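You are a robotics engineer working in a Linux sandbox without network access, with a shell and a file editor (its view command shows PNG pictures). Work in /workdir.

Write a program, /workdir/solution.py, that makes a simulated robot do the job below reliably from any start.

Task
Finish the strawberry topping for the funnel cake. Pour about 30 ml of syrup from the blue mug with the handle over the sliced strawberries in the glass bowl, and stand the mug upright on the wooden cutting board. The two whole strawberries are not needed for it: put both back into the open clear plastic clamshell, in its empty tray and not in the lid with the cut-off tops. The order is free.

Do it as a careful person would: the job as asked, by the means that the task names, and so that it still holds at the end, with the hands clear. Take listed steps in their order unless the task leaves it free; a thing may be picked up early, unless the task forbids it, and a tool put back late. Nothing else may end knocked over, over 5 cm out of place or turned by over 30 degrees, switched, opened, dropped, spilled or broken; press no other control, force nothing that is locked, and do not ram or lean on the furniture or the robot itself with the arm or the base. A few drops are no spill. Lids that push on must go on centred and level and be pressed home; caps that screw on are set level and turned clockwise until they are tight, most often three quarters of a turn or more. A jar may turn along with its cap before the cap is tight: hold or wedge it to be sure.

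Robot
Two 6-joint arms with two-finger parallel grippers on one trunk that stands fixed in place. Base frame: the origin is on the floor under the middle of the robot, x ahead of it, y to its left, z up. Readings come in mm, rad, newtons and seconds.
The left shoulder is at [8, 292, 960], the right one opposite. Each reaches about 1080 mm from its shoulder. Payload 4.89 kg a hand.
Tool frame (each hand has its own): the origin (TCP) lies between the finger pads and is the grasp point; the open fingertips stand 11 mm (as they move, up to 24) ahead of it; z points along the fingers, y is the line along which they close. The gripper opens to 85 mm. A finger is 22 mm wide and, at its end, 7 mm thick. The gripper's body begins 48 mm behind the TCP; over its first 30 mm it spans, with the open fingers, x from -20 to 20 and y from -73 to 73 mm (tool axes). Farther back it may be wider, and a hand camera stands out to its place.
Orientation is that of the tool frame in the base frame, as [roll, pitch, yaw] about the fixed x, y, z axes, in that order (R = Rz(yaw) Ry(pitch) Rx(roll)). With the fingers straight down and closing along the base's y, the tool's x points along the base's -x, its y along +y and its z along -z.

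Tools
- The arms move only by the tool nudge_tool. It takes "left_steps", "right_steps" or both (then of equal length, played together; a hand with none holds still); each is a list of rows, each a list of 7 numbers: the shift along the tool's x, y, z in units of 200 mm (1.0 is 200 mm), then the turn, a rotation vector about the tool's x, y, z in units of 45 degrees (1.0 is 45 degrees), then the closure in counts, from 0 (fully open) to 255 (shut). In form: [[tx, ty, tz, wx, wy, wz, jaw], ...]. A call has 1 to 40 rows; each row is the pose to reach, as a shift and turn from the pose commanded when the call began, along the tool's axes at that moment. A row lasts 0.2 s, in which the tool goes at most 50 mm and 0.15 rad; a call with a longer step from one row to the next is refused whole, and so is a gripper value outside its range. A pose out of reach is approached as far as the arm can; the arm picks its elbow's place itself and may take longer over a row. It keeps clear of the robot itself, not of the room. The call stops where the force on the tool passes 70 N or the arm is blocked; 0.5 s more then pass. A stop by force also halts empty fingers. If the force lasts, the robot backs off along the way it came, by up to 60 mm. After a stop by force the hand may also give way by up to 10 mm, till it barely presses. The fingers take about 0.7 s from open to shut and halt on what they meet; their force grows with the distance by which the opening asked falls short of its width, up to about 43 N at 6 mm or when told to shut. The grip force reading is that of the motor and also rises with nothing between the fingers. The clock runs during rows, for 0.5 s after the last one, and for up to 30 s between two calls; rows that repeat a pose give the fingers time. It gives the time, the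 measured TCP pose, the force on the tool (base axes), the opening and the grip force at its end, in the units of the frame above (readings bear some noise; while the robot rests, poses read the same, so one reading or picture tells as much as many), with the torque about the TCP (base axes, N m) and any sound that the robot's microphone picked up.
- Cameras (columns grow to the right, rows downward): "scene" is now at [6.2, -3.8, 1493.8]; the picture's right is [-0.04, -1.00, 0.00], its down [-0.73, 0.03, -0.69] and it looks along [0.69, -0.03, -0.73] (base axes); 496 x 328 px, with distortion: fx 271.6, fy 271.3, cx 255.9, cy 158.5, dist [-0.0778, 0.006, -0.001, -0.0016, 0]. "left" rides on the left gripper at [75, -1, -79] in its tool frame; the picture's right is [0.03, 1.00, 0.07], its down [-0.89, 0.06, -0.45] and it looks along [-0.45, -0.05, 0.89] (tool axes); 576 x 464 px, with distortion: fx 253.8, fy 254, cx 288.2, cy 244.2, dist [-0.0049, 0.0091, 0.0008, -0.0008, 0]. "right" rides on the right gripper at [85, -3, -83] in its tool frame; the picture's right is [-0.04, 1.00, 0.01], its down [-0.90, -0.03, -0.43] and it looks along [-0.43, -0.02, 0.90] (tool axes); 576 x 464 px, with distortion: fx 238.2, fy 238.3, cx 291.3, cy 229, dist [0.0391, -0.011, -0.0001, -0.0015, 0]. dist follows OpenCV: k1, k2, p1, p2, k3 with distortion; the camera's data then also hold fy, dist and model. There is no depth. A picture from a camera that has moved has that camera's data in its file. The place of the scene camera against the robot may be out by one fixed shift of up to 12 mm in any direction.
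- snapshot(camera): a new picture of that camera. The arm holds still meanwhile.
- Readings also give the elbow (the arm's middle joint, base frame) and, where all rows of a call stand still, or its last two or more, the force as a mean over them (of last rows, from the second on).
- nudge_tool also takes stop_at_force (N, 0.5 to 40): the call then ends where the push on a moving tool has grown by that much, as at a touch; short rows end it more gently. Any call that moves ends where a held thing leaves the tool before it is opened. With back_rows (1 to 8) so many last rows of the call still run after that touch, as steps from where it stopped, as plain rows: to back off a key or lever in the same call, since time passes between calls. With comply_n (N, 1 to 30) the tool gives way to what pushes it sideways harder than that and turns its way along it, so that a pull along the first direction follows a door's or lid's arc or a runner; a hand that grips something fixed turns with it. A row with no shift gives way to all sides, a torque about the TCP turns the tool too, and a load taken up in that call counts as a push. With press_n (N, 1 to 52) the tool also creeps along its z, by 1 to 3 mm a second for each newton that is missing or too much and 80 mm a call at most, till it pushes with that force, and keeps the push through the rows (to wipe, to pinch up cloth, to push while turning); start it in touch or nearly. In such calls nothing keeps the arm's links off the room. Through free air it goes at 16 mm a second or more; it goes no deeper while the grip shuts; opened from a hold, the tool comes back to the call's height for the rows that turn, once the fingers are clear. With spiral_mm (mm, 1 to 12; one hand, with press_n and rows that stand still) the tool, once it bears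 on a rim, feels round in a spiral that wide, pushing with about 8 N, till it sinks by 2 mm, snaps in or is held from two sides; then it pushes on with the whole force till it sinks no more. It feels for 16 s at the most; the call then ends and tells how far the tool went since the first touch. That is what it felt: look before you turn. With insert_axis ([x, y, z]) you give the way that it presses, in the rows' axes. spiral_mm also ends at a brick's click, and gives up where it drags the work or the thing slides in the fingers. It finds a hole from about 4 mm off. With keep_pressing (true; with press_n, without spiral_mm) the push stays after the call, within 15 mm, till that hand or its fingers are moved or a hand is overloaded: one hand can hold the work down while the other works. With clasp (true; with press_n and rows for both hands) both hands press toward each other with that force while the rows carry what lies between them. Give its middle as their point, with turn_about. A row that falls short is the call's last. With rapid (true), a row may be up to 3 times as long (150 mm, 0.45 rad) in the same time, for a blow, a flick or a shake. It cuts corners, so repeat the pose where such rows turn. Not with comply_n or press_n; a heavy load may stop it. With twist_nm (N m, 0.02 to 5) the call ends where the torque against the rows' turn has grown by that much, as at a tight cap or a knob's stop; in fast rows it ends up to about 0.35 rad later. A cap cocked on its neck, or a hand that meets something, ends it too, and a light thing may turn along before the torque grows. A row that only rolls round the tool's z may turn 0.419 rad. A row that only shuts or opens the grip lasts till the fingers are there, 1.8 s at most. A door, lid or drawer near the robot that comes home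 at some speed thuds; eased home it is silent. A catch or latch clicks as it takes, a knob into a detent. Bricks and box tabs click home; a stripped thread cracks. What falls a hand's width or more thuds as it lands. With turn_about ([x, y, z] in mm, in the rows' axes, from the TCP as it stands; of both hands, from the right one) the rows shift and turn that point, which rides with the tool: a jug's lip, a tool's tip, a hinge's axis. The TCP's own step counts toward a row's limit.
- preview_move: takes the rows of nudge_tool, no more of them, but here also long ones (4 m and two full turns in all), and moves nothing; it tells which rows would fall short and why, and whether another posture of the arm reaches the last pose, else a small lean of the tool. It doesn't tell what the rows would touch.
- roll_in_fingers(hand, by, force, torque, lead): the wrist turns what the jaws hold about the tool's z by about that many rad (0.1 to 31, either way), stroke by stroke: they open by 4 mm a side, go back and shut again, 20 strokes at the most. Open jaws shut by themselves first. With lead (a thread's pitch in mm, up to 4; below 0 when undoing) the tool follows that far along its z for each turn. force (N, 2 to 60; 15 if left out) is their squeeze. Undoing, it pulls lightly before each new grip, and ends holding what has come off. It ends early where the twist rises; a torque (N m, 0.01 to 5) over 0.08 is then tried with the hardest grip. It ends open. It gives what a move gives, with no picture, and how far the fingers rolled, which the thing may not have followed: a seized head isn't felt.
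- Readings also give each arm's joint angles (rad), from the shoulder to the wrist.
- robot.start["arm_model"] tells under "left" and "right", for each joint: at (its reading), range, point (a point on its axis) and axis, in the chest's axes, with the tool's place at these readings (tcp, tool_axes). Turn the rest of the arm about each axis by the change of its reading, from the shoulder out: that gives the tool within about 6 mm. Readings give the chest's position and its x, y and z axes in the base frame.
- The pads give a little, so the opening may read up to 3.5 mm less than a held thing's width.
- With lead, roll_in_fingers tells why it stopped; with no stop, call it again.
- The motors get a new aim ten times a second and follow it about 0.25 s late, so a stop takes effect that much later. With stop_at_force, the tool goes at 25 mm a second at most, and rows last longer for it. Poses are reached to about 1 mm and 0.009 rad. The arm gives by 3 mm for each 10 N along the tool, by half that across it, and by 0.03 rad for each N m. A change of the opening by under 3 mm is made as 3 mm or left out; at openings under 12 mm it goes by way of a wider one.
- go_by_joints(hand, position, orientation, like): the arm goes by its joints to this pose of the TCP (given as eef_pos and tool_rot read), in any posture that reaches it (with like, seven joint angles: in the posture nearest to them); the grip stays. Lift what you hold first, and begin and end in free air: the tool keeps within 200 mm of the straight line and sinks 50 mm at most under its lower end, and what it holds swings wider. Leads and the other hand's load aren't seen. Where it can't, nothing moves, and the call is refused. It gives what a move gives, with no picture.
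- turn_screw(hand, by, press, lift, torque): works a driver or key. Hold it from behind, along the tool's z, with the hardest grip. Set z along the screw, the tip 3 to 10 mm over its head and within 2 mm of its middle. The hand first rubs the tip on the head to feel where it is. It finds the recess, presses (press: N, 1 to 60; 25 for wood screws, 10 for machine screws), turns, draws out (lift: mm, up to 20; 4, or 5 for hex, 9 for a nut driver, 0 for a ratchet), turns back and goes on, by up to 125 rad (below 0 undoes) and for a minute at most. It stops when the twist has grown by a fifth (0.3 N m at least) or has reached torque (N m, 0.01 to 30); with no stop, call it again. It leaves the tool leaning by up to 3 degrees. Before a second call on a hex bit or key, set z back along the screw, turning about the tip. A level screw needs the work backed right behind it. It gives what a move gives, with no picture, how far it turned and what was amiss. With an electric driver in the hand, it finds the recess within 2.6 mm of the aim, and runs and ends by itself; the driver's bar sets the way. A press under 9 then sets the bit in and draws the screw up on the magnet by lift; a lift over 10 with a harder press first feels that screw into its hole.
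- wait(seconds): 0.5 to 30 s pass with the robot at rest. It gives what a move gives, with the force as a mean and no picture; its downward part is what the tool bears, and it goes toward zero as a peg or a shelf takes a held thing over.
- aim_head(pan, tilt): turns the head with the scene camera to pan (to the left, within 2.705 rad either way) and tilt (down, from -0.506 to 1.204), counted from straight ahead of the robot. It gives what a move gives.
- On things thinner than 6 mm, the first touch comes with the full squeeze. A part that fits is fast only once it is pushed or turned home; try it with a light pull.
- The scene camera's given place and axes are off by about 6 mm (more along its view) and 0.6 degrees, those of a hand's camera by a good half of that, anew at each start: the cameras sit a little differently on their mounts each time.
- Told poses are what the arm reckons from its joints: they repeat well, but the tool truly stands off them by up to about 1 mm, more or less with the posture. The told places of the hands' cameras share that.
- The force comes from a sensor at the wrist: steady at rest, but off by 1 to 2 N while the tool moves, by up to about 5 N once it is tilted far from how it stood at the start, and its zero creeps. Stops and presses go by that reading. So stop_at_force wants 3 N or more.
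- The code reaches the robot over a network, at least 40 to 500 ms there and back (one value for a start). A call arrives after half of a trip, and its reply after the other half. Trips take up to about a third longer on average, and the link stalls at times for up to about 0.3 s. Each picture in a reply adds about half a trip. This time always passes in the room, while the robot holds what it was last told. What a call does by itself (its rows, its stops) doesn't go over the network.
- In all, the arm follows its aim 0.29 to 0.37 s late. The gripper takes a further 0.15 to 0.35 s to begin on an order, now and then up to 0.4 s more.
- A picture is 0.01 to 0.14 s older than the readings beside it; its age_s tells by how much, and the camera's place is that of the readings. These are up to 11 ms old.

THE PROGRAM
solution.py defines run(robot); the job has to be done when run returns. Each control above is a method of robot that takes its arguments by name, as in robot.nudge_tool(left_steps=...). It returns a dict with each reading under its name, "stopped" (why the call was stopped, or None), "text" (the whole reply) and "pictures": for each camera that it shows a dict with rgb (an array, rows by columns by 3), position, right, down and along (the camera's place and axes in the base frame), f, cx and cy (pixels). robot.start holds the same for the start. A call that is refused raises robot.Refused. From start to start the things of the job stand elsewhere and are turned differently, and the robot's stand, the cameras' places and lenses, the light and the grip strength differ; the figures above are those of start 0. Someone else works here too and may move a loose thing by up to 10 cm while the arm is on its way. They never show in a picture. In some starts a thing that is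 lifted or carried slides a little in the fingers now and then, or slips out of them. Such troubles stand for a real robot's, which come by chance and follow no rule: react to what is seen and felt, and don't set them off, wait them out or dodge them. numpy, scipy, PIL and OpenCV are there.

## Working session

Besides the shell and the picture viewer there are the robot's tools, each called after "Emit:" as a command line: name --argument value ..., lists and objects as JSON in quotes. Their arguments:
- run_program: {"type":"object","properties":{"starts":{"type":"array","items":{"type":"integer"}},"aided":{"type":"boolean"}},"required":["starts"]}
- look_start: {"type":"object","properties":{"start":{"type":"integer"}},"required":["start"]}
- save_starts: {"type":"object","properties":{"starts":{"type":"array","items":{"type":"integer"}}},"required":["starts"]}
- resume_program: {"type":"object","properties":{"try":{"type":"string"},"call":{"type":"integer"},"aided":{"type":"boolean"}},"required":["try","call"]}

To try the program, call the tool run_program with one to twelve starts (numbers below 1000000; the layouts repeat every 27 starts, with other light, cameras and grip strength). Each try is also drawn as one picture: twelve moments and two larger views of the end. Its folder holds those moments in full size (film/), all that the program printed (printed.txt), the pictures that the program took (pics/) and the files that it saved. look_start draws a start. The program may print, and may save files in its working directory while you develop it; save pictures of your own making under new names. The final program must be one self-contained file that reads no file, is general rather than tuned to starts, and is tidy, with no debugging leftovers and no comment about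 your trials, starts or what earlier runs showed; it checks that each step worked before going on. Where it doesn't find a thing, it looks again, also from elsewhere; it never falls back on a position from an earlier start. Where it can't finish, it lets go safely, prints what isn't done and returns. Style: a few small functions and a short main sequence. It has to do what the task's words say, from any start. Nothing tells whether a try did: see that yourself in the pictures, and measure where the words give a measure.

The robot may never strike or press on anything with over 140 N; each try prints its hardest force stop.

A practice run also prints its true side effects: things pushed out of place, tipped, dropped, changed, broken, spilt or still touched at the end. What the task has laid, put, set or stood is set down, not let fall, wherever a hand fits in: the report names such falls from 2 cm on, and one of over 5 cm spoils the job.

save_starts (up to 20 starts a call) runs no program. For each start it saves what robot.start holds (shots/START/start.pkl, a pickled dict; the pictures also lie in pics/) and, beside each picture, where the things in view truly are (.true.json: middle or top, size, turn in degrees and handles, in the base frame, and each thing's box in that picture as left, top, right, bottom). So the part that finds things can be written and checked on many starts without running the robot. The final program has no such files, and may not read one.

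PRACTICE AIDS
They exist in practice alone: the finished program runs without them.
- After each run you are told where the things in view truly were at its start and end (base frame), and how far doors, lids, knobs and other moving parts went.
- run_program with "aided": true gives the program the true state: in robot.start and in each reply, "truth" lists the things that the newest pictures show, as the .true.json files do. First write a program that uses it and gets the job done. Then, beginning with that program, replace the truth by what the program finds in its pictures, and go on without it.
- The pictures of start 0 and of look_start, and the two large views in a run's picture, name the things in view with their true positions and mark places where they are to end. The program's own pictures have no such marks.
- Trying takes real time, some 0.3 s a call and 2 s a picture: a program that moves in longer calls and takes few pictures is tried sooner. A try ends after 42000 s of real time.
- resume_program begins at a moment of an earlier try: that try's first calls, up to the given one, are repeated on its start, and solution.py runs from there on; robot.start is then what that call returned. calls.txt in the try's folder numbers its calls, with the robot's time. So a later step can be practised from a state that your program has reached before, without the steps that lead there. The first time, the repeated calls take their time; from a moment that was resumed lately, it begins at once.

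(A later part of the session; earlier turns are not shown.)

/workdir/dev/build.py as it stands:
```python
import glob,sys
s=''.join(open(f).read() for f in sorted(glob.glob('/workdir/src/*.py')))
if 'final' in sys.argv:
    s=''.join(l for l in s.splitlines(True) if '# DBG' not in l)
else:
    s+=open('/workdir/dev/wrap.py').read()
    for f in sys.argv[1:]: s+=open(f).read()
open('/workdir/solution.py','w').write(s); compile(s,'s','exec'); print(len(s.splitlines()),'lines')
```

Emit:
run_program --starts '[122,190,220,224,243,257,259,273]' --aided true

```text
start 122: the program ran to its end; ended at 59 s after 45 calls; force stops 0; side effects: mug is still touched; picture: runs/032_start122/film.png
truly, at the start (base frame, mm): mug middle [427.0, -270.0, 950.0], turned 134.0 degrees; glass bowl middle [757.0, -97.0, 946.0], turned -87.0 degrees; cutting board top [672.0, -131.0, 921.0], turned -87.0 degrees; strawberry middle [463.0, 2.0, 915.0], turned -87.0 degrees; strawberry clamshell middle [1011.0, 304.0, 921.0], turned -24.0 degrees; strawberry middle [494.0, 205.0, 924.0], turned 134.0 degrees
truly, at the end (base frame, mm): mug middle [690.0, -216.0, 1035.0], turned 70.0 degrees; glass bowl middle [757.0, -97.0, 946.0], turned -87.0 degrees; cutting board top [672.0, -131.0, 921.0], turned -87.0 degrees; strawberry middle [463.0, 2.0, 915.0], turned -87.0 degrees; strawberry clamshell middle [1011.0, 304.0, 921.0], turned -24.0 degrees; strawberry middle [494.0, 205.0, 924.0], turned 134.0 degrees; strawberry slice middle [725.0, -139.0, 967.0], turned -118.0 degrees; strawberry slice middle [748.0, -132.0, 961.0], turned 14.0 degrees; strawberry slice middle [728.0, -119.0, 959.0], turned 71.0 degrees; strawberry slice middle [755.0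, -132.0, 945.0], turned -101.0 degrees; strawberry slice middle [768.0, -129.0, 958.0], turned -29.0 degrees; strawberry slice middle [716.0, -97.0, 960.0], turned 3.0 degrees; strawberry slice middle [741.0, -99.0, 957.0], turned 2.0 degrees; strawberry slice middle [785.0, -123.0, 957.0], turned -44.0 degrees; strawberry slice middle [754.0, -93.0, 962.0], turned -79.0 degrees; strawberry slice middle [724.0, -95.0, 946.0], turned 166.0 degrees
RIM ERR [1.6 1.6]
DEV GUARD stopped the run

start 190: the program ran to its end; ended at 121 s after 91 calls; force stops 0; side effects: mug is still touched; picture: runs/032_start190/film.png
truly, at the start (base frame, mm): mug middle [634.0, -481.0, 939.0], turned -90.0 degrees; glass bowl middle [863.0, -68.0, 935.0], turned -87.0 degrees; cutting board top [778.0, -102.0, 910.0], turned -87.0 degrees; strawberry middle [569.0, 32.0, 904.0], turned -87.0 degrees; strawberry clamshell middle [688.0, 274.0, 910.0], turned 116.0 degrees; strawberry middle [407.0, 223.0, 913.0], turned -158.0 degrees
truly, at the end (base frame, mm): mug middle [792.0, -215.0, 1023.0], turned -61.0 degrees; glass bowl middle [863.0, -68.0, 935.0], turned -87.0 degrees; cutting board top [778.0, -102.0, 910.0], turned -87.0 degrees; strawberry middle [569.0, 32.0, 904.0], turned -87.0 degrees; strawberry clamshell middle [688.0, 274.0, 910.0], turned 116.0 degrees; strawberry middle [407.0, 223.0, 913.0], turned -158.0 degrees; strawberry slice middle [831.0, -110.0, 956.0], turned -118.0 degrees; strawberry slice middle [854.0, -103.0, 950.0], turned 13.0 degrees; strawberry slice middle [834.0, -90.0, 948.0], turned 71.0 degrees; strawberry slice middle [844.0, -97.0, 933.0], turned -131.0 degrees; strawberry slice middle [861.0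, -103.0, 934.0], turned -101.0 degrees; strawberry slice middle [874.0, -100.0, 947.0], turned -29.0 degrees; strawberry slice middle [822.0, -68.0, 949.0], turned 3.0 degrees; strawberry slice middle [847.0, -70.0, 946.0], turned 2.0 degrees; strawberry slice middle [860.0, -64.0, 951.0], turned -79.0 degrees; strawberry slice middle [891.0, -94.0, 946.0], turned -44.0 degrees
truly, parts that move: kitchen scale tare button slides from 0 (shut) to 2 (open) mm: -0 at the start, -0 to -0 on the way, -0 at the end; top utensil unit drawer slides from 0 (shut) to 475 (open) mm: 0 at the start, 0 to 0 on the way, 0 at the end; second utensil unit drawer slides from 0 (shut) to 475 (open) mm: 0 at the start, 0 to 0 on the way, 0 at the end
Trouble: the mug slid in the fingers
RIM ERR [ 2.1 -0.9]
DEV GUARD stopped the run

start 220: the program ran to its end; ended at 59 s after 45 calls; force stops 0; side effects: mug is still touched; picture: runs/032_start220/film.png
truly, at the start (base frame, mm): mug middle [519.0, -262.0, 941.0], turned 169.0 degrees; glass bowl middle [819.0, -244.0, 936.0], turned -95.0 degrees; cutting board top [730.0, -265.0, 911.0], turned -95.0 degrees; strawberry middle [542.0, -104.0, 906.0], turned -95.0 degrees; strawberry clamshell middle [927.0, 220.0, 912.0], turned -133.0 degrees; strawberry middle [473.0, 27.0, 914.0], turned 144.0 degrees
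truly, at the end (base frame, mm): mug middle [727.0, -342.0, 1025.0], turned 58.0 degrees; glass bowl middle [819.0, -244.0, 936.0], turned -95.0 degrees; cutting board top [730.0, -265.0, 911.0], turned -95.0 degrees; strawberry middle [542.0, -104.0, 906.0], turned -95.0 degrees; strawberry clamshell middle [927.0, 220.0, 912.0], turned -133.0 degrees; strawberry middle [473.0, 27.0, 914.0], turned 144.0 degrees; strawberry slice middle [781.0, -281.0, 957.0], turned -126.0 degrees; strawberry slice middle [805.0, -276.0, 952.0], turned 6.0 degrees; strawberry slice middle [787.0, -261.0, 950.0], turned 63.0 degrees; strawberry slice middle [778.0, -237.0, 951.0], turned -5.0 degrees; strawberry slice middle [812.0, -278.0, 936.0], turned -109.0 degrees; strawberry slice middle [825.0, -277.0, 949.0], turned -37.0 degrees; strawberry slice middle [803.0, -243.0, 947.0], turned -6.0 degrees; strawberry slice middle [816.0, -239.0, 953.0], turned -87.0 degrees; strawberry slice middle [843.0, -273.0, 947.0], turned -52.0 degrees; strawberry slice middle [833.0, -255.0, 953.0], turned 122.0 degrees
RIM ERR [1.6 0. ]
DEV GUARD stopped the run

start 224: the program ran to its end; ended at 80 s after 51 calls; force stops 0; side effects: mug is still touched; picture: runs/032_start224/film.png
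truly, at the start (base frame, mm): mug middle [605.0, -447.0, 952.0], turned -27.0 degrees; glass bowl middle [868.0, -143.0, 948.0], turned -93.0 degrees; cutting board top [780.0, -168.0, 922.0], turned -93.0 degrees; strawberry middle [586.0, -13.0, 917.0], turned -93.0 degrees; strawberry clamshell middle [945.0, 225.0, 923.0], turned 10.0 degrees; strawberry middle [723.0, 133.0, 925.0], turned -145.0 degrees
truly, at the end (base frame, mm): mug middle [793.0, -254.0, 1036.0], turned 34.0 degrees; glass bowl middle [868.0, -143.0, 948.0], turned -93.0 degrees; cutting board top [780.0, -168.0, 922.0], turned -93.0 degrees; strawberry middle [586.0, -13.0, 917.0], turned -93.0 degrees; strawberry clamshell middle [945.0, 225.0, 923.0], turned 10.0 degrees; strawberry middle [723.0, 133.0, 925.0], turned -145.0 degrees; strawberry slice middle [832.0, -181.0, 968.0], turned -124.0 degrees; strawberry slice middle [855.0, -176.0, 963.0], turned 8.0 degrees; strawberry slice middle [836.0, -162.0, 961.0], turned 65.0 degrees; strawberry slice middle [863.0, -177.0, 947.0], turned -107.0 degrees; strawberry slice middle [876.0, -176.0, 960.0], turned -35.0 degrees; strawberry slice middle [827.0, -138.0, 962.0], turned -3.0 degrees; strawberry slice middle [852.0, -142.0, 958.0], turned -4.0 degrees; strawberry slice middle [865.0, -138.0, 964.0], turned -85.0 degrees; strawberry slice middle [893.0, -171.0, 958.0], turned -50.0 degrees; strawberry slice middle [835.0, -137.0, 947.0], turned 160.0 degrees
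truly, parts that move: top utensil unit drawer slides from 0 (shut) to 475 (open) mm: 0 at the start, 0 to 0 on the way, 0 at the end
RIM ERR [-0.6  0.8]
DEV GUARD stopped the run

start 243: the program ran to its end; ended at 67 s after 45 calls; force stops 0; side effects: mug is still touched; picture: runs/032_start243/film.png
truly, at the start (base frame, mm): mug middle [547.0, -404.0, 950.0], turned -129.0 degrees; glass bowl middle [888.0, -92.0, 946.0], turned -89.0 degrees; cutting board top [802.0, -123.0, 920.0], turned -89.0 degrees; strawberry middle [598.0, 18.0, 915.0], turned -89.0 degrees; strawberry clamshell middle [1086.0, 354.0, 921.0], turned 104.0 degrees; strawberry middle [588.0, 357.0, 923.0], turned 79.0 degrees
truly, at the end (base frame, mm): mug middle [801.0, -238.0, 1033.0], turned -111.0 degrees; glass bowl middle [888.0, -92.0, 946.0], turned -89.0 degrees; cutting board top [802.0, -123.0, 920.0], turned -89.0 degrees; strawberry middle [598.0, 18.0, 915.0], turned -89.0 degrees; strawberry clamshell middle [1086.0, 354.0, 921.0], turned 104.0 degrees; strawberry middle [588.0, 357.0, 923.0], turned 79.0 degrees; strawberry slice middle [854.0, -133.0, 966.0], turned -120.0 degrees; strawberry slice middle [878.0, -126.0, 961.0], turned 11.0 degrees; strawberry slice middle [858.0, -113.0, 959.0], turned 69.0 degrees; strawberry slice middle [885.0, -127.0, 945.0], turned -103.0 degrees; strawberry slice middle [898.0, -124.0, 958.0], turned -31.0 degrees; strawberry slice middle [847.0, -90.0, 960.0], turned 1.0 degrees; strawberry slice middle [872.0, -93.0, 956.0], turned 0.0 degrees; strawberry slice middle [915.0, -119.0, 956.0], turned -46.0 degrees; strawberry slice middle [885.0, -88.0, 962.0], turned -81.0 degrees;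 strawberry slice middle [855.0, -89.0, 945.0], turned 164.0 degrees
truly, parts that move: top utensil unit drawer slides from 0 (shut) to 475 (open) mm: 0 at the start, 0 to 0 on the way, 0 at the end
RIM ERR [0.5 2.7]
DEV GUARD stopped the run

start 257: the program ran to its end; ended at 69 s after 45 calls; force stops 0; side effects: mug is still touched; picture: runs/032_start257/film.png
truly, at the start (base frame, mm): mug middle [427.0, -270.0, 950.0], turned 134.0 degrees; glass bowl middle [757.0, -97.0, 946.0], turned -87.0 degrees; cutting board top [672.0, -131.0, 921.0], turned -87.0 degrees; strawberry middle [463.0, 2.0, 915.0], turned -87.0 degrees; strawberry clamshell middle [1011.0, 304.0, 921.0], turned -24.0 degrees; strawberry middle [494.0, 205.0, 924.0], turned 134.0 degrees; strawberry slice middle [725.0, -139.0, 967.0], turned -118.0 degrees; strawberry slice middle [716.0, -97.0, 960.0], turned 3.0 degrees; strawberry slice middle [748.0, -132.0, 961.0], turned 14.0 degrees; strawberry slice middle [726.0, -80.0, 959.0], turned 160.0 degrees; strawberry slice middle [741.0, -99.0, 957.0], turned 2.0 degrees; strawberry slice middle [754.0, -93.0, 962.0], turned -79.0 degrees; strawberry slice middle [768.0, -129.0, 958.0], turned -29.0 degrees; strawberry slice middle [773.0, -106.0, 962.0], turned 130.0 degrees; strawberry slice middle [785.0, -98.0, 973.0], turned -153.0 degrees; strawberry slice middle [785.0, -123.0, 957.0], turned -44.0 degrees
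truly, at the end (base frame, mm): mug middle [685.0, -207.0, 1034.0], turned 71.0 degrees; glass bowl middle [757.0, -97.0, 946.0], turned -87.0 degrees; cutting board top [672.0, -131.0, 921.0], turned -87.0 degrees; strawberry middle [463.0, 2.0, 915.0], turned -87.0 degrees; strawberry clamshell middle [1011.0, 304.0, 921.0], turned -24.0 degrees; strawberry middle [494.0, 205.0, 924.0], turned 134.0 degrees; strawberry slice middle [725.0, -139.0, 967.0], turned -118.0 degrees; strawberry slice middle [748.0, -132.0, 961.0], turned 14.0 degrees; strawberry slice middle [728.0, -119.0, 959.0], turned 71.0 degrees; strawberry slice middle [755.0, -132.0, 945.0], turned -101.0 degrees; strawberry slice middle [768.0, -129.0, 958.0], turned -29.0 degrees; strawberry slice middle [716.0, -97.0, 960.0], turned 3.0 degrees; strawberry slice middle [741.0, -99.0, 957.0], turned 2.0 degrees; strawberry slice middle [754.0, -93.0, 962.0], turned -79.0 degrees; strawberry slice middle [785.0, -123.0, 957.0], turned -44.0 degrees; strawberry slice middle [773.0, -106.0, 962.0], turned 130.0 degrees
RIM ERR [-0.4  1.4]
DEV GUARD stopped the run

start 259: the program ran to its end; ended at 81 s after 54 calls; force stops 0; side effects: mug is still touched; picture: runs/032_start259/film.png
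truly, at the start (base frame, mm): mug middle [637.0, -161.0, 945.0], turned -55.0 degrees; glass bowl middle [898.0, -70.0, 940.0], turned -84.0 degrees; cutting board top [815.0, -108.0, 915.0], turned -84.0 degrees; strawberry middle [599.0, 15.0, 910.0], turned -84.0 degrees; strawberry clamshell middle [979.0, 404.0, 916.0], turned 139.0 degrees; strawberry middle [791.0, 231.0, 918.0], turned -3.0 degrees
truly, at the end (base frame, mm): mug middle [827.0, -208.0, 1028.0], turned -63.0 degrees; glass bowl middle [898.0, -70.0, 940.0], turned -84.0 degrees; cutting board top [815.0, -108.0, 915.0], turned -84.0 degrees; strawberry middle [599.0, 15.0, 910.0], turned -84.0 degrees; strawberry clamshell middle [979.0, 404.0, 916.0], turned 139.0 degrees; strawberry middle [791.0, 231.0, 918.0], turned -3.0 degrees; strawberry slice middle [868.0, -113.0, 961.0], turned -115.0 degrees; strawberry slice middle [890.0, -104.0, 956.0], turned 16.0 degrees; strawberry slice middle [870.0, -93.0, 954.0], turned 74.0 degrees; strawberry slice middle [857.0, -71.0, 955.0], turned 6.0 degrees; strawberry slice middle [898.0, -105.0, 940.0], turned -98.0 degrees; strawberry slice middle [911.0, -101.0, 953.0], turned -26.0 degrees; strawberry slice middle [882.0, -72.0, 951.0], turned 5.0 degrees; strawberry slice middle [894.0, -65.0, 957.0], turned -76.0 degrees; strawberry slice middle [927.0, -94.0, 951.0], turned -41.0 degrees; strawberry slice middle [866.0, -54.0, 953.0], turned 163.0 degrees
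truly, parts that move: kitchen scale tare button slides from 0 (shut) to 2 (open) mm: -0 at the start, -0 to -0 on the way, -0 at the end
RIM ERR [1.  0.3]
DEV GUARD stopped the run

start 273: the program ran to its end; ended at 80 s after 45 calls; force stops 0; side effects: mug is still touched; picture: runs/032_start273/film.png
truly, at the start (base frame, mm): mug middle [446.0, -458.0, 950.0], turned -139.0 degrees; glass bowl middle [772.0, -117.0, 946.0], turned -95.0 degrees; cutting board top [683.0, -138.0, 920.0], turned -95.0 degrees; strawberry middle [494.0, 22.0, 915.0], turned -95.0 degrees; strawberry clamshell middle [1097.0, 326.0, 921.0], turned -50.0 degrees; strawberry middle [574.0, 364.0, 923.0], turned 0.0 degrees; strawberry slice middle [734.0, -154.0, 966.0], turned -126.0 degrees; strawberry slice middle [731.0, -110.0, 960.0], turned -5.0 degrees; strawberry slice middle [743.0, -95.0, 958.0], turned 152.0 degrees; strawberry slice middle [758.0, -149.0, 961.0], turned 6.0 degrees; strawberry slice middle [756.0, -116.0, 956.0], turned -6.0 degrees; strawberry slice middle [769.0, -112.0, 962.0], turned -87.0 degrees; strawberry slice middle [758.0, -82.0, 952.0], turned -52.0 degrees; strawberry slice middle [778.0, -150.0, 958.0], turned -37.0 degrees; strawberry slice middle [774.0, -89.0, 959.0], turned 105.0 degrees; strawberry slice middle [786.0, -128.0, 962.0], turned 122.0 degrees
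truly, at the end (base frame, mm): mug middle [683.0, -264.0, 1033.0], turned -112.0 degrees; glass bowl middle [772.0, -117.0, 946.0], turned -95.0 degrees; cutting board top [683.0, -138.0, 920.0], turned -95.0 degrees; strawberry middle [494.0, 22.0, 915.0], turned -95.0 degrees; strawberry clamshell middle [1097.0, 326.0, 921.0], turned -50.0 degrees; strawberry middle [574.0, 364.0, 923.0], turned 0.0 degrees; strawberry slice middle [734.0, -154.0, 966.0], turned -126.0 degrees; strawberry slice middle [758.0, -149.0, 961.0], turned 6.0 degrees; strawberry slice middle [740.0, -134.0, 959.0], turned 63.0 degrees; strawberry slice middle [778.0, -150.0, 958.0], turned -37.0 degrees; strawberry slice middle [765.0, -151.0, 945.0], turned -109.0 degrees; strawberry slice middle [731.0, -110.0, 960.0], turned -5.0 degrees; strawberry slice middle [756.0, -116.0, 956.0], turned -6.0 degrees; strawberry slice middle [796.0, -146.0, 956.0], turned -52.0 degrees; strawberry slice middle [769.0, -112.0, 962.0], turned -87.0 degrees; strawberry slice middle [786.0, -128.0, 962.0], turned 122.0 degrees
truly, parts that move: top utensil unit drawer slides from 0 (shut) to 475 (open) mm: 0 at the start, 0 to 0 on the way, 0 at the end; second utensil unit drawer slides from 0 (shut) to 475 (open) mm: 0 at the start, 0 to 0 on the way, 0 at the end
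RIM ERR [-0.4  1.8]
DEV GUARD stopped the run
```

```bash
cd /workdir && python3 dev/build.py final && wc -l solution.py && cat solution.py | sed -n 1,520p
```

```text
984 lines
984 solution.py
"""Strawberry topping: pack the berries, pour syrup into the bowl, stand the mug on the board.

The left hand packs the strawberries; the right hand pours, and gauges the amount from the
syrup's level in its camera. Lengths are in mm and angles in rad, in the base frame.
"""
from types import SimpleNamespace

import cv2
import numpy as np
from scipy import ndimage
from scipy.optimize import least_squares
from scipy.spatial.transform import Rotation

POUR_ML = 30.0
ENOUGH_ML = 25.0                      # with less than this in the bowl, more is added
GAUGE_ML = 2.5                        # how far a reading of the syrup's level may be out
BERRIES = 2

# Sizes of the things.
COUNTER = 900.0                       # a kitchen counter's usual height; the true one is felt
MUG_HEIGHT = 95.0
MUG_RADIUS = 39.0
MUG_GLAZE = 38.4                      # radius at which the pale rim meets the blue outside
MUG_BORE = 35.3                       # inner radius
ML_PER_MM = 3.1                       # syrup that leaves the mug as its level sinks
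BERRY_SIZE = (26.7, 29.7, 37.0)       # thickness, width and length
BOARD_HEIGHT = 18.0
BOWL_HEIGHT = 50.0
BOWL_RADIUS = 63.0
TRAY_RIM = np.array([59.5, 91.5])     # half of its width and length
TRAY_FLOOR = np.array([47.5, 80.0])
TRAY_RIBS = (-50, -25, 0, 25, 50)
TRAY_DEPTH = 33.0
LID_OFFSET = 125.0                    # from the middle of the tray to that of the open lid

# How the hands hold them.
LEAN = np.radians(35)                 # of the fingers, at which the camera looks straight down
SLANT = np.radians(55)                # of the hand against its arm, for looking and pouring
STRAIGHT = 0.08                       # the least slant that the wrist allows
FINGERTIPS = 11.0                     # ahead of the TCP, when open
MUG_GRIP = 24.0                       # TCP below the rim
BERRY_GRIP = 29.0                     # TCP above the counter
BERRY_OPENING = 52                    # of the fingers as they sink round a strawberry
PINCH = 2 / 3                         # opening under its width; from 1 mm on the jaws would dent it
STROKE = 3.5                          # a move of the fingers that is long enough to be made as asked
TOUCH = 0.22                          # N; the least mean grip force that tells of a thing in the fingers
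HOVER = 23.0                          # mug above what it is carried over
LIP_BACK = 10.0                       # lip before the middle of the bowl
CLEARANCE = 16.0                      # mug above the rim of the bowl
OVERTILT = 0.01                       # for the syrup that the lip holds back

LOOKOUTS = [(x, y) for x in (370, 500, 800) for y in (-580, -380, -130, 130, 380)]
UP = np.array([0.0, 0.0, 1.0])


class Trouble(Exception):
    """A step did not work out."""


# ---------------------------------------------------------------- geometry

def heading(angle):
    return np.stack([np.cos(angle), np.sin(angle), np.zeros_like(angle)], -1)


def azimuth(v):
    return np.arctan2(v[1], v[0])


def wrap(angle):
    return (angle + np.pi) % (2 * np.pi) - np.pi


def turn(rotvec):
    return Rotation.from_rotvec(rotvec).as_matrix()


def at_height(p, z):
    return np.array([p[0], p[1], z], float)


def apart(a, b):
    """Distance in the horizontal plane."""
    return np.linalg.norm(np.asarray(a)[..., :2] - np.asarray(b)[..., :2], axis=-1)


def circle(n):
    return heading(np.arange(n) * 2 * np.pi / n)


def grid(centre, half, step):
    """Points of a horizontal square, indexed by x and y."""
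    s = np.arange(-half, half + step / 2, step)
    return centre + np.stack(np.meshgrid(s, s, [0.0], indexing="ij"), -1)[:, :, 0]


def tool_axes(toward, lean=LEAN):
    """Fingers down, then leaning toward an azimuth, with the camera on top."""
    return turn(UP * toward) @ turn([0, -lean, 0]) @ np.diag([1.0, -1, -1])


# ---------------------------------------------------------------- pictures

class View:
    """A colour-balanced picture with its camera's geometry."""

    def __init__(self, picture, gains=1.0):
        self.rgb = np.ascontiguousarray(picture["rgb"] * gains, np.float32)
        self.eye = np.array(picture["position"], float)
        self.axes = np.array([picture[k] for k in ("right", "down", "along")], float)
        self.matrix = np.array([[picture["f"], 0, picture["cx"]],
                                [0, picture.get("fy", picture["f"]), picture["cy"]], [0, 0, 1]])
        self.dist = np.array(picture.get("dist", np.zeros(5)), float)

    def pixels(self, points):
        q = (points - self.eye) @ self.axes.T
        depth = np.maximum(q[..., 2], 1e-3)
        x, y = q[..., 0] / depth, q[..., 1] / depth
        k1, k2, p1, p2, k3 = self.dist
        r2 = np.minimum(x * x + y * y, 4.0)
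        radial = 1 + r2 * (k1 + r2 * (k2 + r2 * k3))
        bent = np.stack([x * radial + 2 * p1 * x * y + p2 * (r2 + 2 * x * x),
                         y * radial + 2 * p2 * x * y + p1 * (r2 + 2 * y * y)], -1)
        uv = bent * np.diag(self.matrix)[:2] + self.matrix[:2, 2]
        return np.where((r2 < 4.0)[..., None], uv, -1000.0)

    def rays(self, uv):
        flat = cv2.undistortPoints(np.array(uv, float).reshape(-1, 1, 2), self.matrix, self.dist)
        rays = np.c_[flat[:, 0], np.ones(len(flat))] @ self.axes
        return rays.reshape(np.shape(uv)[:-1] + (3,))

    def meet(self, rays, point, normal=UP):
        """Where rays meet the plane through a point."""
        return self.eye + rays * ((point - self.eye) @ normal / (rays @ normal))[..., None]

    def sample(self, image, points):
        """Values of a one-channel image at points of the room; nan outside the picture."""
        uv = self.pixels(points)
        return ndimage.map_coordinates(np.asarray(image, np.float32), [uv[..., 1], uv[..., 0]],
                                       order=1, cval=np.nan)

    def without(self, point, radius):
        """The view with a thing in the hand blanked out."""
        sight = (point - self.eye) / np.linalg.norm(point - self.eye)
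        ring = self.pixels(point + radius * np.cross(sight, circle(24) @ self.axes))
        cv2.fillConvexPoly(self.rgb, ring.astype(np.int32), (0, 0, 0))
        return self


def colour_gains(picture):
    """Gains that make the stone counter grey."""
    view = View(picture)
    stone = grid(np.array([650.0, 0.0, COUNTER]), 250, 10) * [1, 2.4, 1]
    rgb = np.stack([view.sample(view.rgb[..., k], stone).ravel() for k in range(3)], -1)
    rgb = rgb[rgb[:, 1] > np.nanmedian(rgb[:, 1]) * 0.8] + 1
    return np.median(rgb.mean(1, keepdims=True) / rgb, axis=0)


# ---------------------------------------------------------------- seeing the mug

def volume(depth):
    """Millilitres in the upright mug when the syrup stands this far below the rim."""
    return ML_PER_MM * (MUG_HEIGHT - depth)


def brim_tilt(millilitres):
    """The tilt at which so much syrup just comes up to the lip."""
    def held(tilt):
        x = np.clip(1 - np.linspace(0, MUG_HEIGHT, 1000) / np.tan(tilt) / MUG_BORE, -1, 1)
        return np.mean(np.arccos(x) - x * np.sqrt(1 - x * x)) / np.pi * volume(0)

    tilts = np.radians(np.arange(80, 5, -0.5))
    return np.interp(millilitres, [held(tilt) for tilt in tilts], tilts)


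def dark_pools(view, rim_z):
    """Middles of the dark patches that could be syrup in a mug, the largest first."""
    green = cv2.GaussianBlur(view.rgb[..., 1], (0, 0), 1.0)
    dark = ndimage.binary_opening(green < 0.3 * np.percentile(green, 70), iterations=2)
    labels, count = ndimage.label(dark)
    pools = []
    for blob in (labels == k + 1 for k in range(count)):
        rows, cols = np.nonzero(blob)
        if blob[[0, -1]].any() or blob[:, [0, -1]].any():
            continue
        points = view.meet(view.rays(np.c_[cols, rows]), UP * (rim_z - MUG_HEIGHT / 2))
        hull = cv2.convexHull(points[:, :2].astype(np.float32))
        middle, sides, _ = cv2.minAreaRect(hull)
        if min(sides) > 15 and 40 < max(sides) < 105:
            pools.append((min(sides), at_height(middle, rim_z - MUG_HEIGHT / 2)))
    return [middle for _, middle in sorted(pools, key=lambda pool: -pool[0])]


def syrup_edge(view, pool):
    """Rays to the line where the dark syrup meets the pale wall."""
    pixel = np.linalg.norm(pool - view.eye) / view.matrix[0, 0]
    radii = np.arange(10, 62, pixel / 10)
    points = []
    for direction in circle(120):
        green = view.sample(view.rgb[..., 1], pool + radii[:, None] * direction)
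        dark = np.median(green[radii < 20])
        lit = np.flatnonzero(green > dark + 0.25 * (np.nanpercentile(green, 85) - dark))
        if len(lit) == 0 or not 50 < lit[0] < len(radii) - 50:
            continue
        light = green[lit[0] - 35:lit[0] + 35] ** 2.2
        half = (light[:10].mean() + light[-10:].mean()) / 2
        points.append(pool + radii[lit[0] - 35 + np.sum(light < half)] * direction)
    return np.reshape(points, (-1, 3)) - view.eye


def rim_edge(view, pool, rim_z):
    """Rays to the line where the pale rim meets the blue glaze."""
    red = np.log(view.rgb[..., 0] + 10)
    around = circle(120)

    def fall(points, directions):
        step = view.sample(red, points - 0.7 * directions) - view.sample(red, points + 0.7 * directions)
        return np.nan_to_num(step)

    middles = grid(at_height(pool, rim_z), 10, 1.0).reshape(-1, 1, 1, 3)
    heights = np.arange(-22, 22.1, 2.0).reshape(1, -1, 1, 1)
    centres = middles + heights * UP
    score = np.clip(fall(centres + MUG_GLAZE * around[::3], around[::3]), -0.25, 0.25).mean(-1)
    centre = centres.reshape(-1, 3)[score.argmax()]
    near = centre + np.arange(-1.5, 1.51, 0.05)[:, None, None] * around + MUG_GLAZE * around
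    steps = ndimage.gaussian_filter1d(fall(near, around), 3, axis=0)
    points = near[steps.argmax(0), np.arange(len(around))]
    return points[steps.max(0) > 0.08] - view.eye


def fit_mug(view, pool, rim_z):
    """The mug's rim, axis and depth to the syrup, from a picture that looks down into it."""
    syrup = syrup_edge(view, pool)
    if len(syrup) < 70:
        return None
    rim = rim_edge(view, pool, rim_z)

    def unpack(x):
        axis = np.array([x[3], x[4], 100.0])
        return x[:3], axis / np.linalg.norm(axis), x[5]

    def misfit(x):
        top, axis, depth = unpack(x)
        shore = view.meet(syrup, top - depth * axis) - top
        return np.r_[np.linalg.norm(view.meet(rim, top, axis) - top, axis=1) - MUG_GLAZE,
                     np.linalg.norm(np.cross(shore, axis), axis=1) - MUG_BORE]

    fit = least_squares(misfit, [pool[0], pool[1], rim_z, 0, 0, MUG_HEIGHT / 2], loss="soft_l1")
    fit = least_squares(misfit, fit.x, loss="cauchy", f_scale=0.2)
    close = np.abs(fit.fun) < 0.6
    top, axis, depth = unpack(fit.x)
    if min(close[:len(rim)].sum(), close[len(rim):].sum()) < 55 or not 5 < depth < MUG_HEIGHT + 5:
        return None
    return SimpleNamespace(top=top, axis=axis, depth=depth, handle=handle_azimuth(view, top))


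def handle_azimuth(view, top):
    """Where a narrow blue bar stands out from the mug."""
    rgb = np.log(cv2.GaussianBlur(view.rgb, (0, 0), 1.0) + 10)
    blue = rgb[..., 2] - rgb[..., :2].mean(-1)
    out = circle(180)[:, None, :]
    bar = top + out * np.arange(48, 68, 2.0)[:, None] - 15 * UP

    def strip(*offsets):
        return np.mean([view.sample(blue, bar + s * np.cross(UP, out)) for s in offsets], axis=(0, 2))

    score = np.nan_to_num(strip(-4, 0, 4) - np.maximum(strip(10, 13), strip(-10, -13)))
    return azimuth(out[score.argmax(), 0])


# ---------------------------------------------------------------- seeing the other things

def colours(view):
    """Masks of strawberry red, of fruit with its leaves, and of wood."""
    r, g, b = np.moveaxis(cv2.GaussianBlur(view.rgb, (0, 0), 0.8), -1, 0)
    hue = np.degrees(np.arctan2(np.sqrt(3) * (g - b), 2 * r - g - b))
    coloured = np.maximum(r, g) > 1.3 * b + 7
    tan = hue[coloured & (hue > 19) & (r > g)]
    red_limit = np.clip(np.median(tan) - 12, 15, 22) if len(tan) > 5000 else 22
    red = (r > 1.35 * g + 6) & (r > 1.2 * b) & (hue < red_limit)
    labels, _ = ndimage.label(coloured & (r > g) & ~red)
    wood = (labels > 0) & (np.bincount(labels.ravel())[labels] > 1000)
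    return red, red | coloured & ~wood, wood


def patches(view, mask, z, join):
    """Outlines of a mask on the plane at a height, with gaps of up to join bridged."""
    plan = grid(np.array([800.0, 50.0, z]), 650, 1.5)
    inside = view.sample(mask, plan) > 0.5
    labels, _ = ndimage.label(ndimage.distance_transform_edt(~inside, 1.5) <= join / 2)
    found = []
    for label, box in enumerate(ndimage.find_objects(labels), 1):
        points = plan[box][(labels[box] == label) & inside[box]]
        hull = cv2.convexHull(points[:, :2].astype(np.float32))
        m = cv2.moments(hull)
        if m["m00"] > 150:
            spread, axes = np.linalg.eigh([[m["mu20"], m["mu11"]], [m["mu11"], m["mu02"]]])
            width, length = 4 * np.sqrt(spread / m["m00"])
            found.append(SimpleNamespace(
                middle=np.array([m["m10"] / m["m00"], m["m01"] / m["m00"], z]), hull=hull, points=points,
                area=len(points) * 1.5 ** 2, width=width, length=length, along=azimuth(axes[:, 1])))
    return sorted(found, key=lambda patch: -patch.area)


def fruit(view, z, join=8):
    """The patches of strawberry, with their leaves."""
    red, whole, _ = colours(view)
    return [patch for patch in patches(view, whole, z, join)
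            if patch.width > 17 and view.sample(red, patch.points).mean() > 0.12]


def heaps(view, z):
    """Middles of the heaps of strawberry pieces."""
    return [patch.middle for patch in fruit(view, z, 24)
            if patch.area > 2400 and patch.width > 55 and patch.length < 200]


def berries(view, counter):
    """The single strawberries: patches of their size that belong to no heap."""
    piles = heaps(view, counter + 18)
    return [patch for patch in fruit(view, counter + 18) if patch.width < 42 and patch.length < 62
            and all(apart(patch.middle, pile) > 80 for pile in piles)]


def bare_wood(view, z):
    """The points of the cutting board, each with the bare room around it."""
    wood = ndimage.binary_closing(colours(view)[2], iterations=2)
    boards = [patch for patch in patches(view, wood, z, 3) if 220 < patch.width < 450 and patch.length < 650]
    if not boards:
        return None
    plan = grid(boards[0].middle, 260, 2.0)
    room = ndimage.distance_transform_edt(view.sample(wood, plan) > 0.5, 2.0)
    return SimpleNamespace(middle=boards[0].middle, hull=boards[0].hull, points=plan[room > 0], room=room[room > 0])


def inset(board, p):
    """How far a point lies inside the board's edge; below 0 outside."""
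    return cv2.pointPolygonTest(board.hull, (float(p[0]), float(p[1])), True)


def outline(half):
    """Points along the straight sides of a rectangle."""
    corners = np.array([[1, 1], [-1, 1], [-1, -1], [1, -1], [1, 1]]) * half
    return np.concatenate([np.linspace(a, b, 40)[4:-4] for a, b in zip(corners, corners[1:])])


def line_scores(view, centre, lines, yaws, slack):
    """How well a flat figure lies on thin bright lines, for each yaw and each shift in mm."""
    reach, size = 220 + slack, 2 * slack + 1
    grey = cv2.GaussianBlur(np.log(view.rgb.mean(-1) + 10), (0, 0), 0.6)
    plan = np.nan_to_num(view.sample(grey, grid(centre, reach, 1.0)))
    ridges = np.clip(plan - ndimage.median_filter(plan, 9), -0.05, 0.05)
    scores = np.zeros((len(yaws), size, size), np.float32)
    for score, yaw in zip(scores, yaws):
        for i, j in np.rint(lines @ turn(UP * yaw)[:2, :2].T + reach - slack).astype(int):
            score += ridges[i:i + size, j:j + size]
    return scores


def glass_rim(view, near):
    """The middle of the bowl's rim, which shows as a bright ring inside a dark one."""
    slack = 20
    inner, outer = (line_scores(view, near, radius * circle(180)[:, :2], [0.0], slack)[0]
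                    for radius in (BOWL_RADIUS - 3, BOWL_RADIUS - 1))
    i, j = np.unravel_index((inner - outer).argmax(), inner.shape)
    return near + [i - slack, j - slack, 0]


def find_tray(view, tops, counter):
    """The clear tray beside the lid that holds the tops, from the glints along its edges."""
    ribs = [[x, y] for x in np.linspace(-30, 30, 16) for y in TRAY_RIBS]
    floor = np.r_[outline(TRAY_FLOOR), ribs] - [LID_OFFSET, 0]
    rims = np.r_[outline(TRAY_RIM), outline(TRAY_RIM) - [LID_OFFSET, 0]]
    yaws, slack = np.radians(np.arange(360)), 35
    scores = np.max([line_scores(view, at_height(tops, z), floor, yaws, slack)
                     + line_scores(view, at_height(tops, z + TRAY_DEPTH), rims, yaws, slack)
                     for z in counter + np.array([-4, 1, 6])], axis=0)
    scores = (scores - scores.mean()) / (scores.std() + 1e-6)
    k, i, j = np.unravel_index(scores.argmax(), scores.shape)
    rival = scores[np.abs(wrap(yaws - yaws[k])) > 0.3].max()
    if scores.max() < max(8.5, 1.2 * rival):
        return None
    lid = at_height(tops, counter) + [i - slack, j - slack, 0]
    return SimpleNamespace(middle=lid - LID_OFFSET * heading(yaws[k]), lid=lid, axes=turn(UP * yaws[k]))


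def within(points, middle, axes, half):
    """Which points lie over a rectangle."""
    return np.all(np.abs((points - middle) @ axes)[..., :2] < half, axis=-1)


# ---------------------------------------------------------------- the arms

class Arm:
    """One arm, moved through poses (position, axes) in the base frame."""

    def __init__(self, robot, side):
        self.robot, self.side, self.jaw = robot, side, 0
        self.inward = 1 if side == "right" else -1
        self.base = np.array(robot.start["arm_model"][side]["point"][0], float)
        self.read(robot.start)
        picture = robot.start["pictures"][side]
        self.gains = colour_gains(picture)
        self.camera = (picture["position"] - self.p) @ self.R
        self.camera_error = np.zeros(3)
        self.rest = None              # the pose at which the thing in the hand can be left

    def read(self, reply):
        self.p = np.array(reply[self.side + "_eef_pos"], float)
        self.R = Rotation.from_euler("xyz", reply[self.side + "_tool_rot"]).as_matrix()
        self.gap = reply[self.side + "_finger_gap"]

    def toward(self, p, slant=0.0):
        """The azimuth from the arm's base to a point, turned inward by a slant."""
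        return azimuth(p - self.base) + self.inward * slant

    def pinches(self):
        forces = [self.robot.wait(seconds=0.5)[self.side + "_gripper_force"] for _ in range(5)]
        return np.mean(forces) > TOUCH

    def steps(self, poses):
        rows = [[*(p - self.p) @ self.R / 200, *Rotation.from_matrix(self.R.T @ R).as_rotvec() * 4 / np.pi]
                for p, R in poses]
        return {self.side + "_steps": [[*map(float, row), self.jaw] for row in rows]}

    def line(self, p, R=None, step=40.0):
        """Poses along a straight line; the hand turns the way round that its wrist allows."""
        R = self.R if R is None else R
        first, last = (wrap(azimuth(axes[:, 1]) + np.pi / 2 - 2 * self.inward) for axes in (self.R, R))
        swing = UP * (last - first)
        tip = Rotation.from_matrix((turn(swing) @ self.R).T @ R).as_rotvec()
        count = 1 + int(max(np.linalg.norm(p - self.p) / step, (abs(swing[2]) + np.linalg.norm(tip)) / 0.12))
        return [(self.p + k * (p - self.p), turn(k * swing) @ self.R @ turn(k * tip))
                for k in np.arange(1, count + 1) / count]

    def play(self, poses, **options):
        """Moves through the poses; returns why the arm was stopped, if it was."""
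        for k in range(0, len(poses), 40):
            reply = self.robot.nudge_tool(**self.steps(poses[k:k + 40]), **options)
            self.read(reply)
            if reply["stopped"]:
                if "left the tool" in reply["stopped"]:
                    self.rest = None
                return reply["stopped"]
        return None

    def follow(self, poses):
        stopped = self.play(poses)
        if stopped or np.linalg.norm(self.p - poses[-1][0]) > 10:
            raise Trouble(stopped or "a place is out of reach")

    def go(self, p, R=None, step=40.0):
        self.follow(self.line(p, R, step))

    def lower(self, z, force=4.0, step=2.0):
        """Sinks to a height, or till the hand touches something; tells whether it did."""
        return self.play(self.line(at_height(self.p, z), step=step), stop_at_force=force) is not None

    def reaches(self, p, R):
        poses = self.line(p, R)[::-3][::-1]
        return "fall short" not in self.robot.preview_move(**self.steps(poses))["text"]

    def open_to(self, gap):
        self.jaw = int(np.clip(round(3 * (85 - gap)), 0, 255))
        self.read(self.robot.nudge_tool(**{self.side + "_steps": [[0.0] * 6 + [self.jaw]] * 2}))

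    def look(self):
        view = View(self.robot.snapshot(camera=self.side)["pictures"][self.side], self.gains)
        view.eye -= self.R @ self.camera_error
        return view

    def can_look_from(self, eye, R):
        return eye[0] > 320 and abs(eye[1] - self.base[1]) < 600 and self.reaches(eye - R @ self.camera, R)

    def look_from(self, eye, R):
        self.go(eye - R @ self.camera, R)
        return self.look()

    def survey(self, counter, first):
        """Views from high above, beginning nearest to a point; a second slant shows what the fingers hid."""
        for x, y in sorted(LOOKOUTS, key=lambda place: apart(place, first)):
            eye = np.array([x, y, counter + 420])
            for slant in (SLANT, STRAIGHT):
                R = tool_axes(self.toward(eye, slant))
                if self.can_look_from(eye, R):
                    yield self.look_from(eye, R)

    def set_down(self, opening):
        """Lowers the thing in the hand onto its resting place, lets go and rises."""
        p, R = self.rest
        self.go(at_height(p, max(self.p[2], p[2] + 15)), R, step=20)
        self.lower(p[2] + 10, step=5)
        self.lower(p[2] - 10, step=1.5)
        self.open_to(opening)
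        self.rest = None
        self.go(self.p + 70 * UP, step=12)

    def park(self):
        self.play(self.line(np.array([400, -600 * self.inward, COUNTER + 350]), tool_axes(1.8 * self.inward, 0)))


# ---------------------------------------------------------------- the board and the mug

def see_bowl(view, near, counter):
    """Roughly the middle of the bowl's rim, from the slices nearest to a point."""
    board = counter + BOARD_HEIGHT
    slices = [heap for heap in heaps(view, board + 35) if apart(heap, near) < 180]
    if not slices:
        raise Trouble("the bowl is not in sight")
    return at_height(min(slices, key=lambda heap: apart(heap, near)), board + BOWL_HEIGHT)


def find_board(arm, job):
    """Finds the board, then looks at the whole of it and at the bowl on it."""
    for survey in arm.survey(job.counter, (800, -130)):
        seen = bare_wood(survey, job.counter + BOARD_HEIGHT)
        if seen:
            toward = arm.toward(seen.middle, 0.2)
            view = arm.look_from(seen.middle + 460 * UP - 170 * heading(toward), tool_axes(toward))
            job.board = bare_wood(view, job.counter + BOARD_HEIGHT) or seen
```

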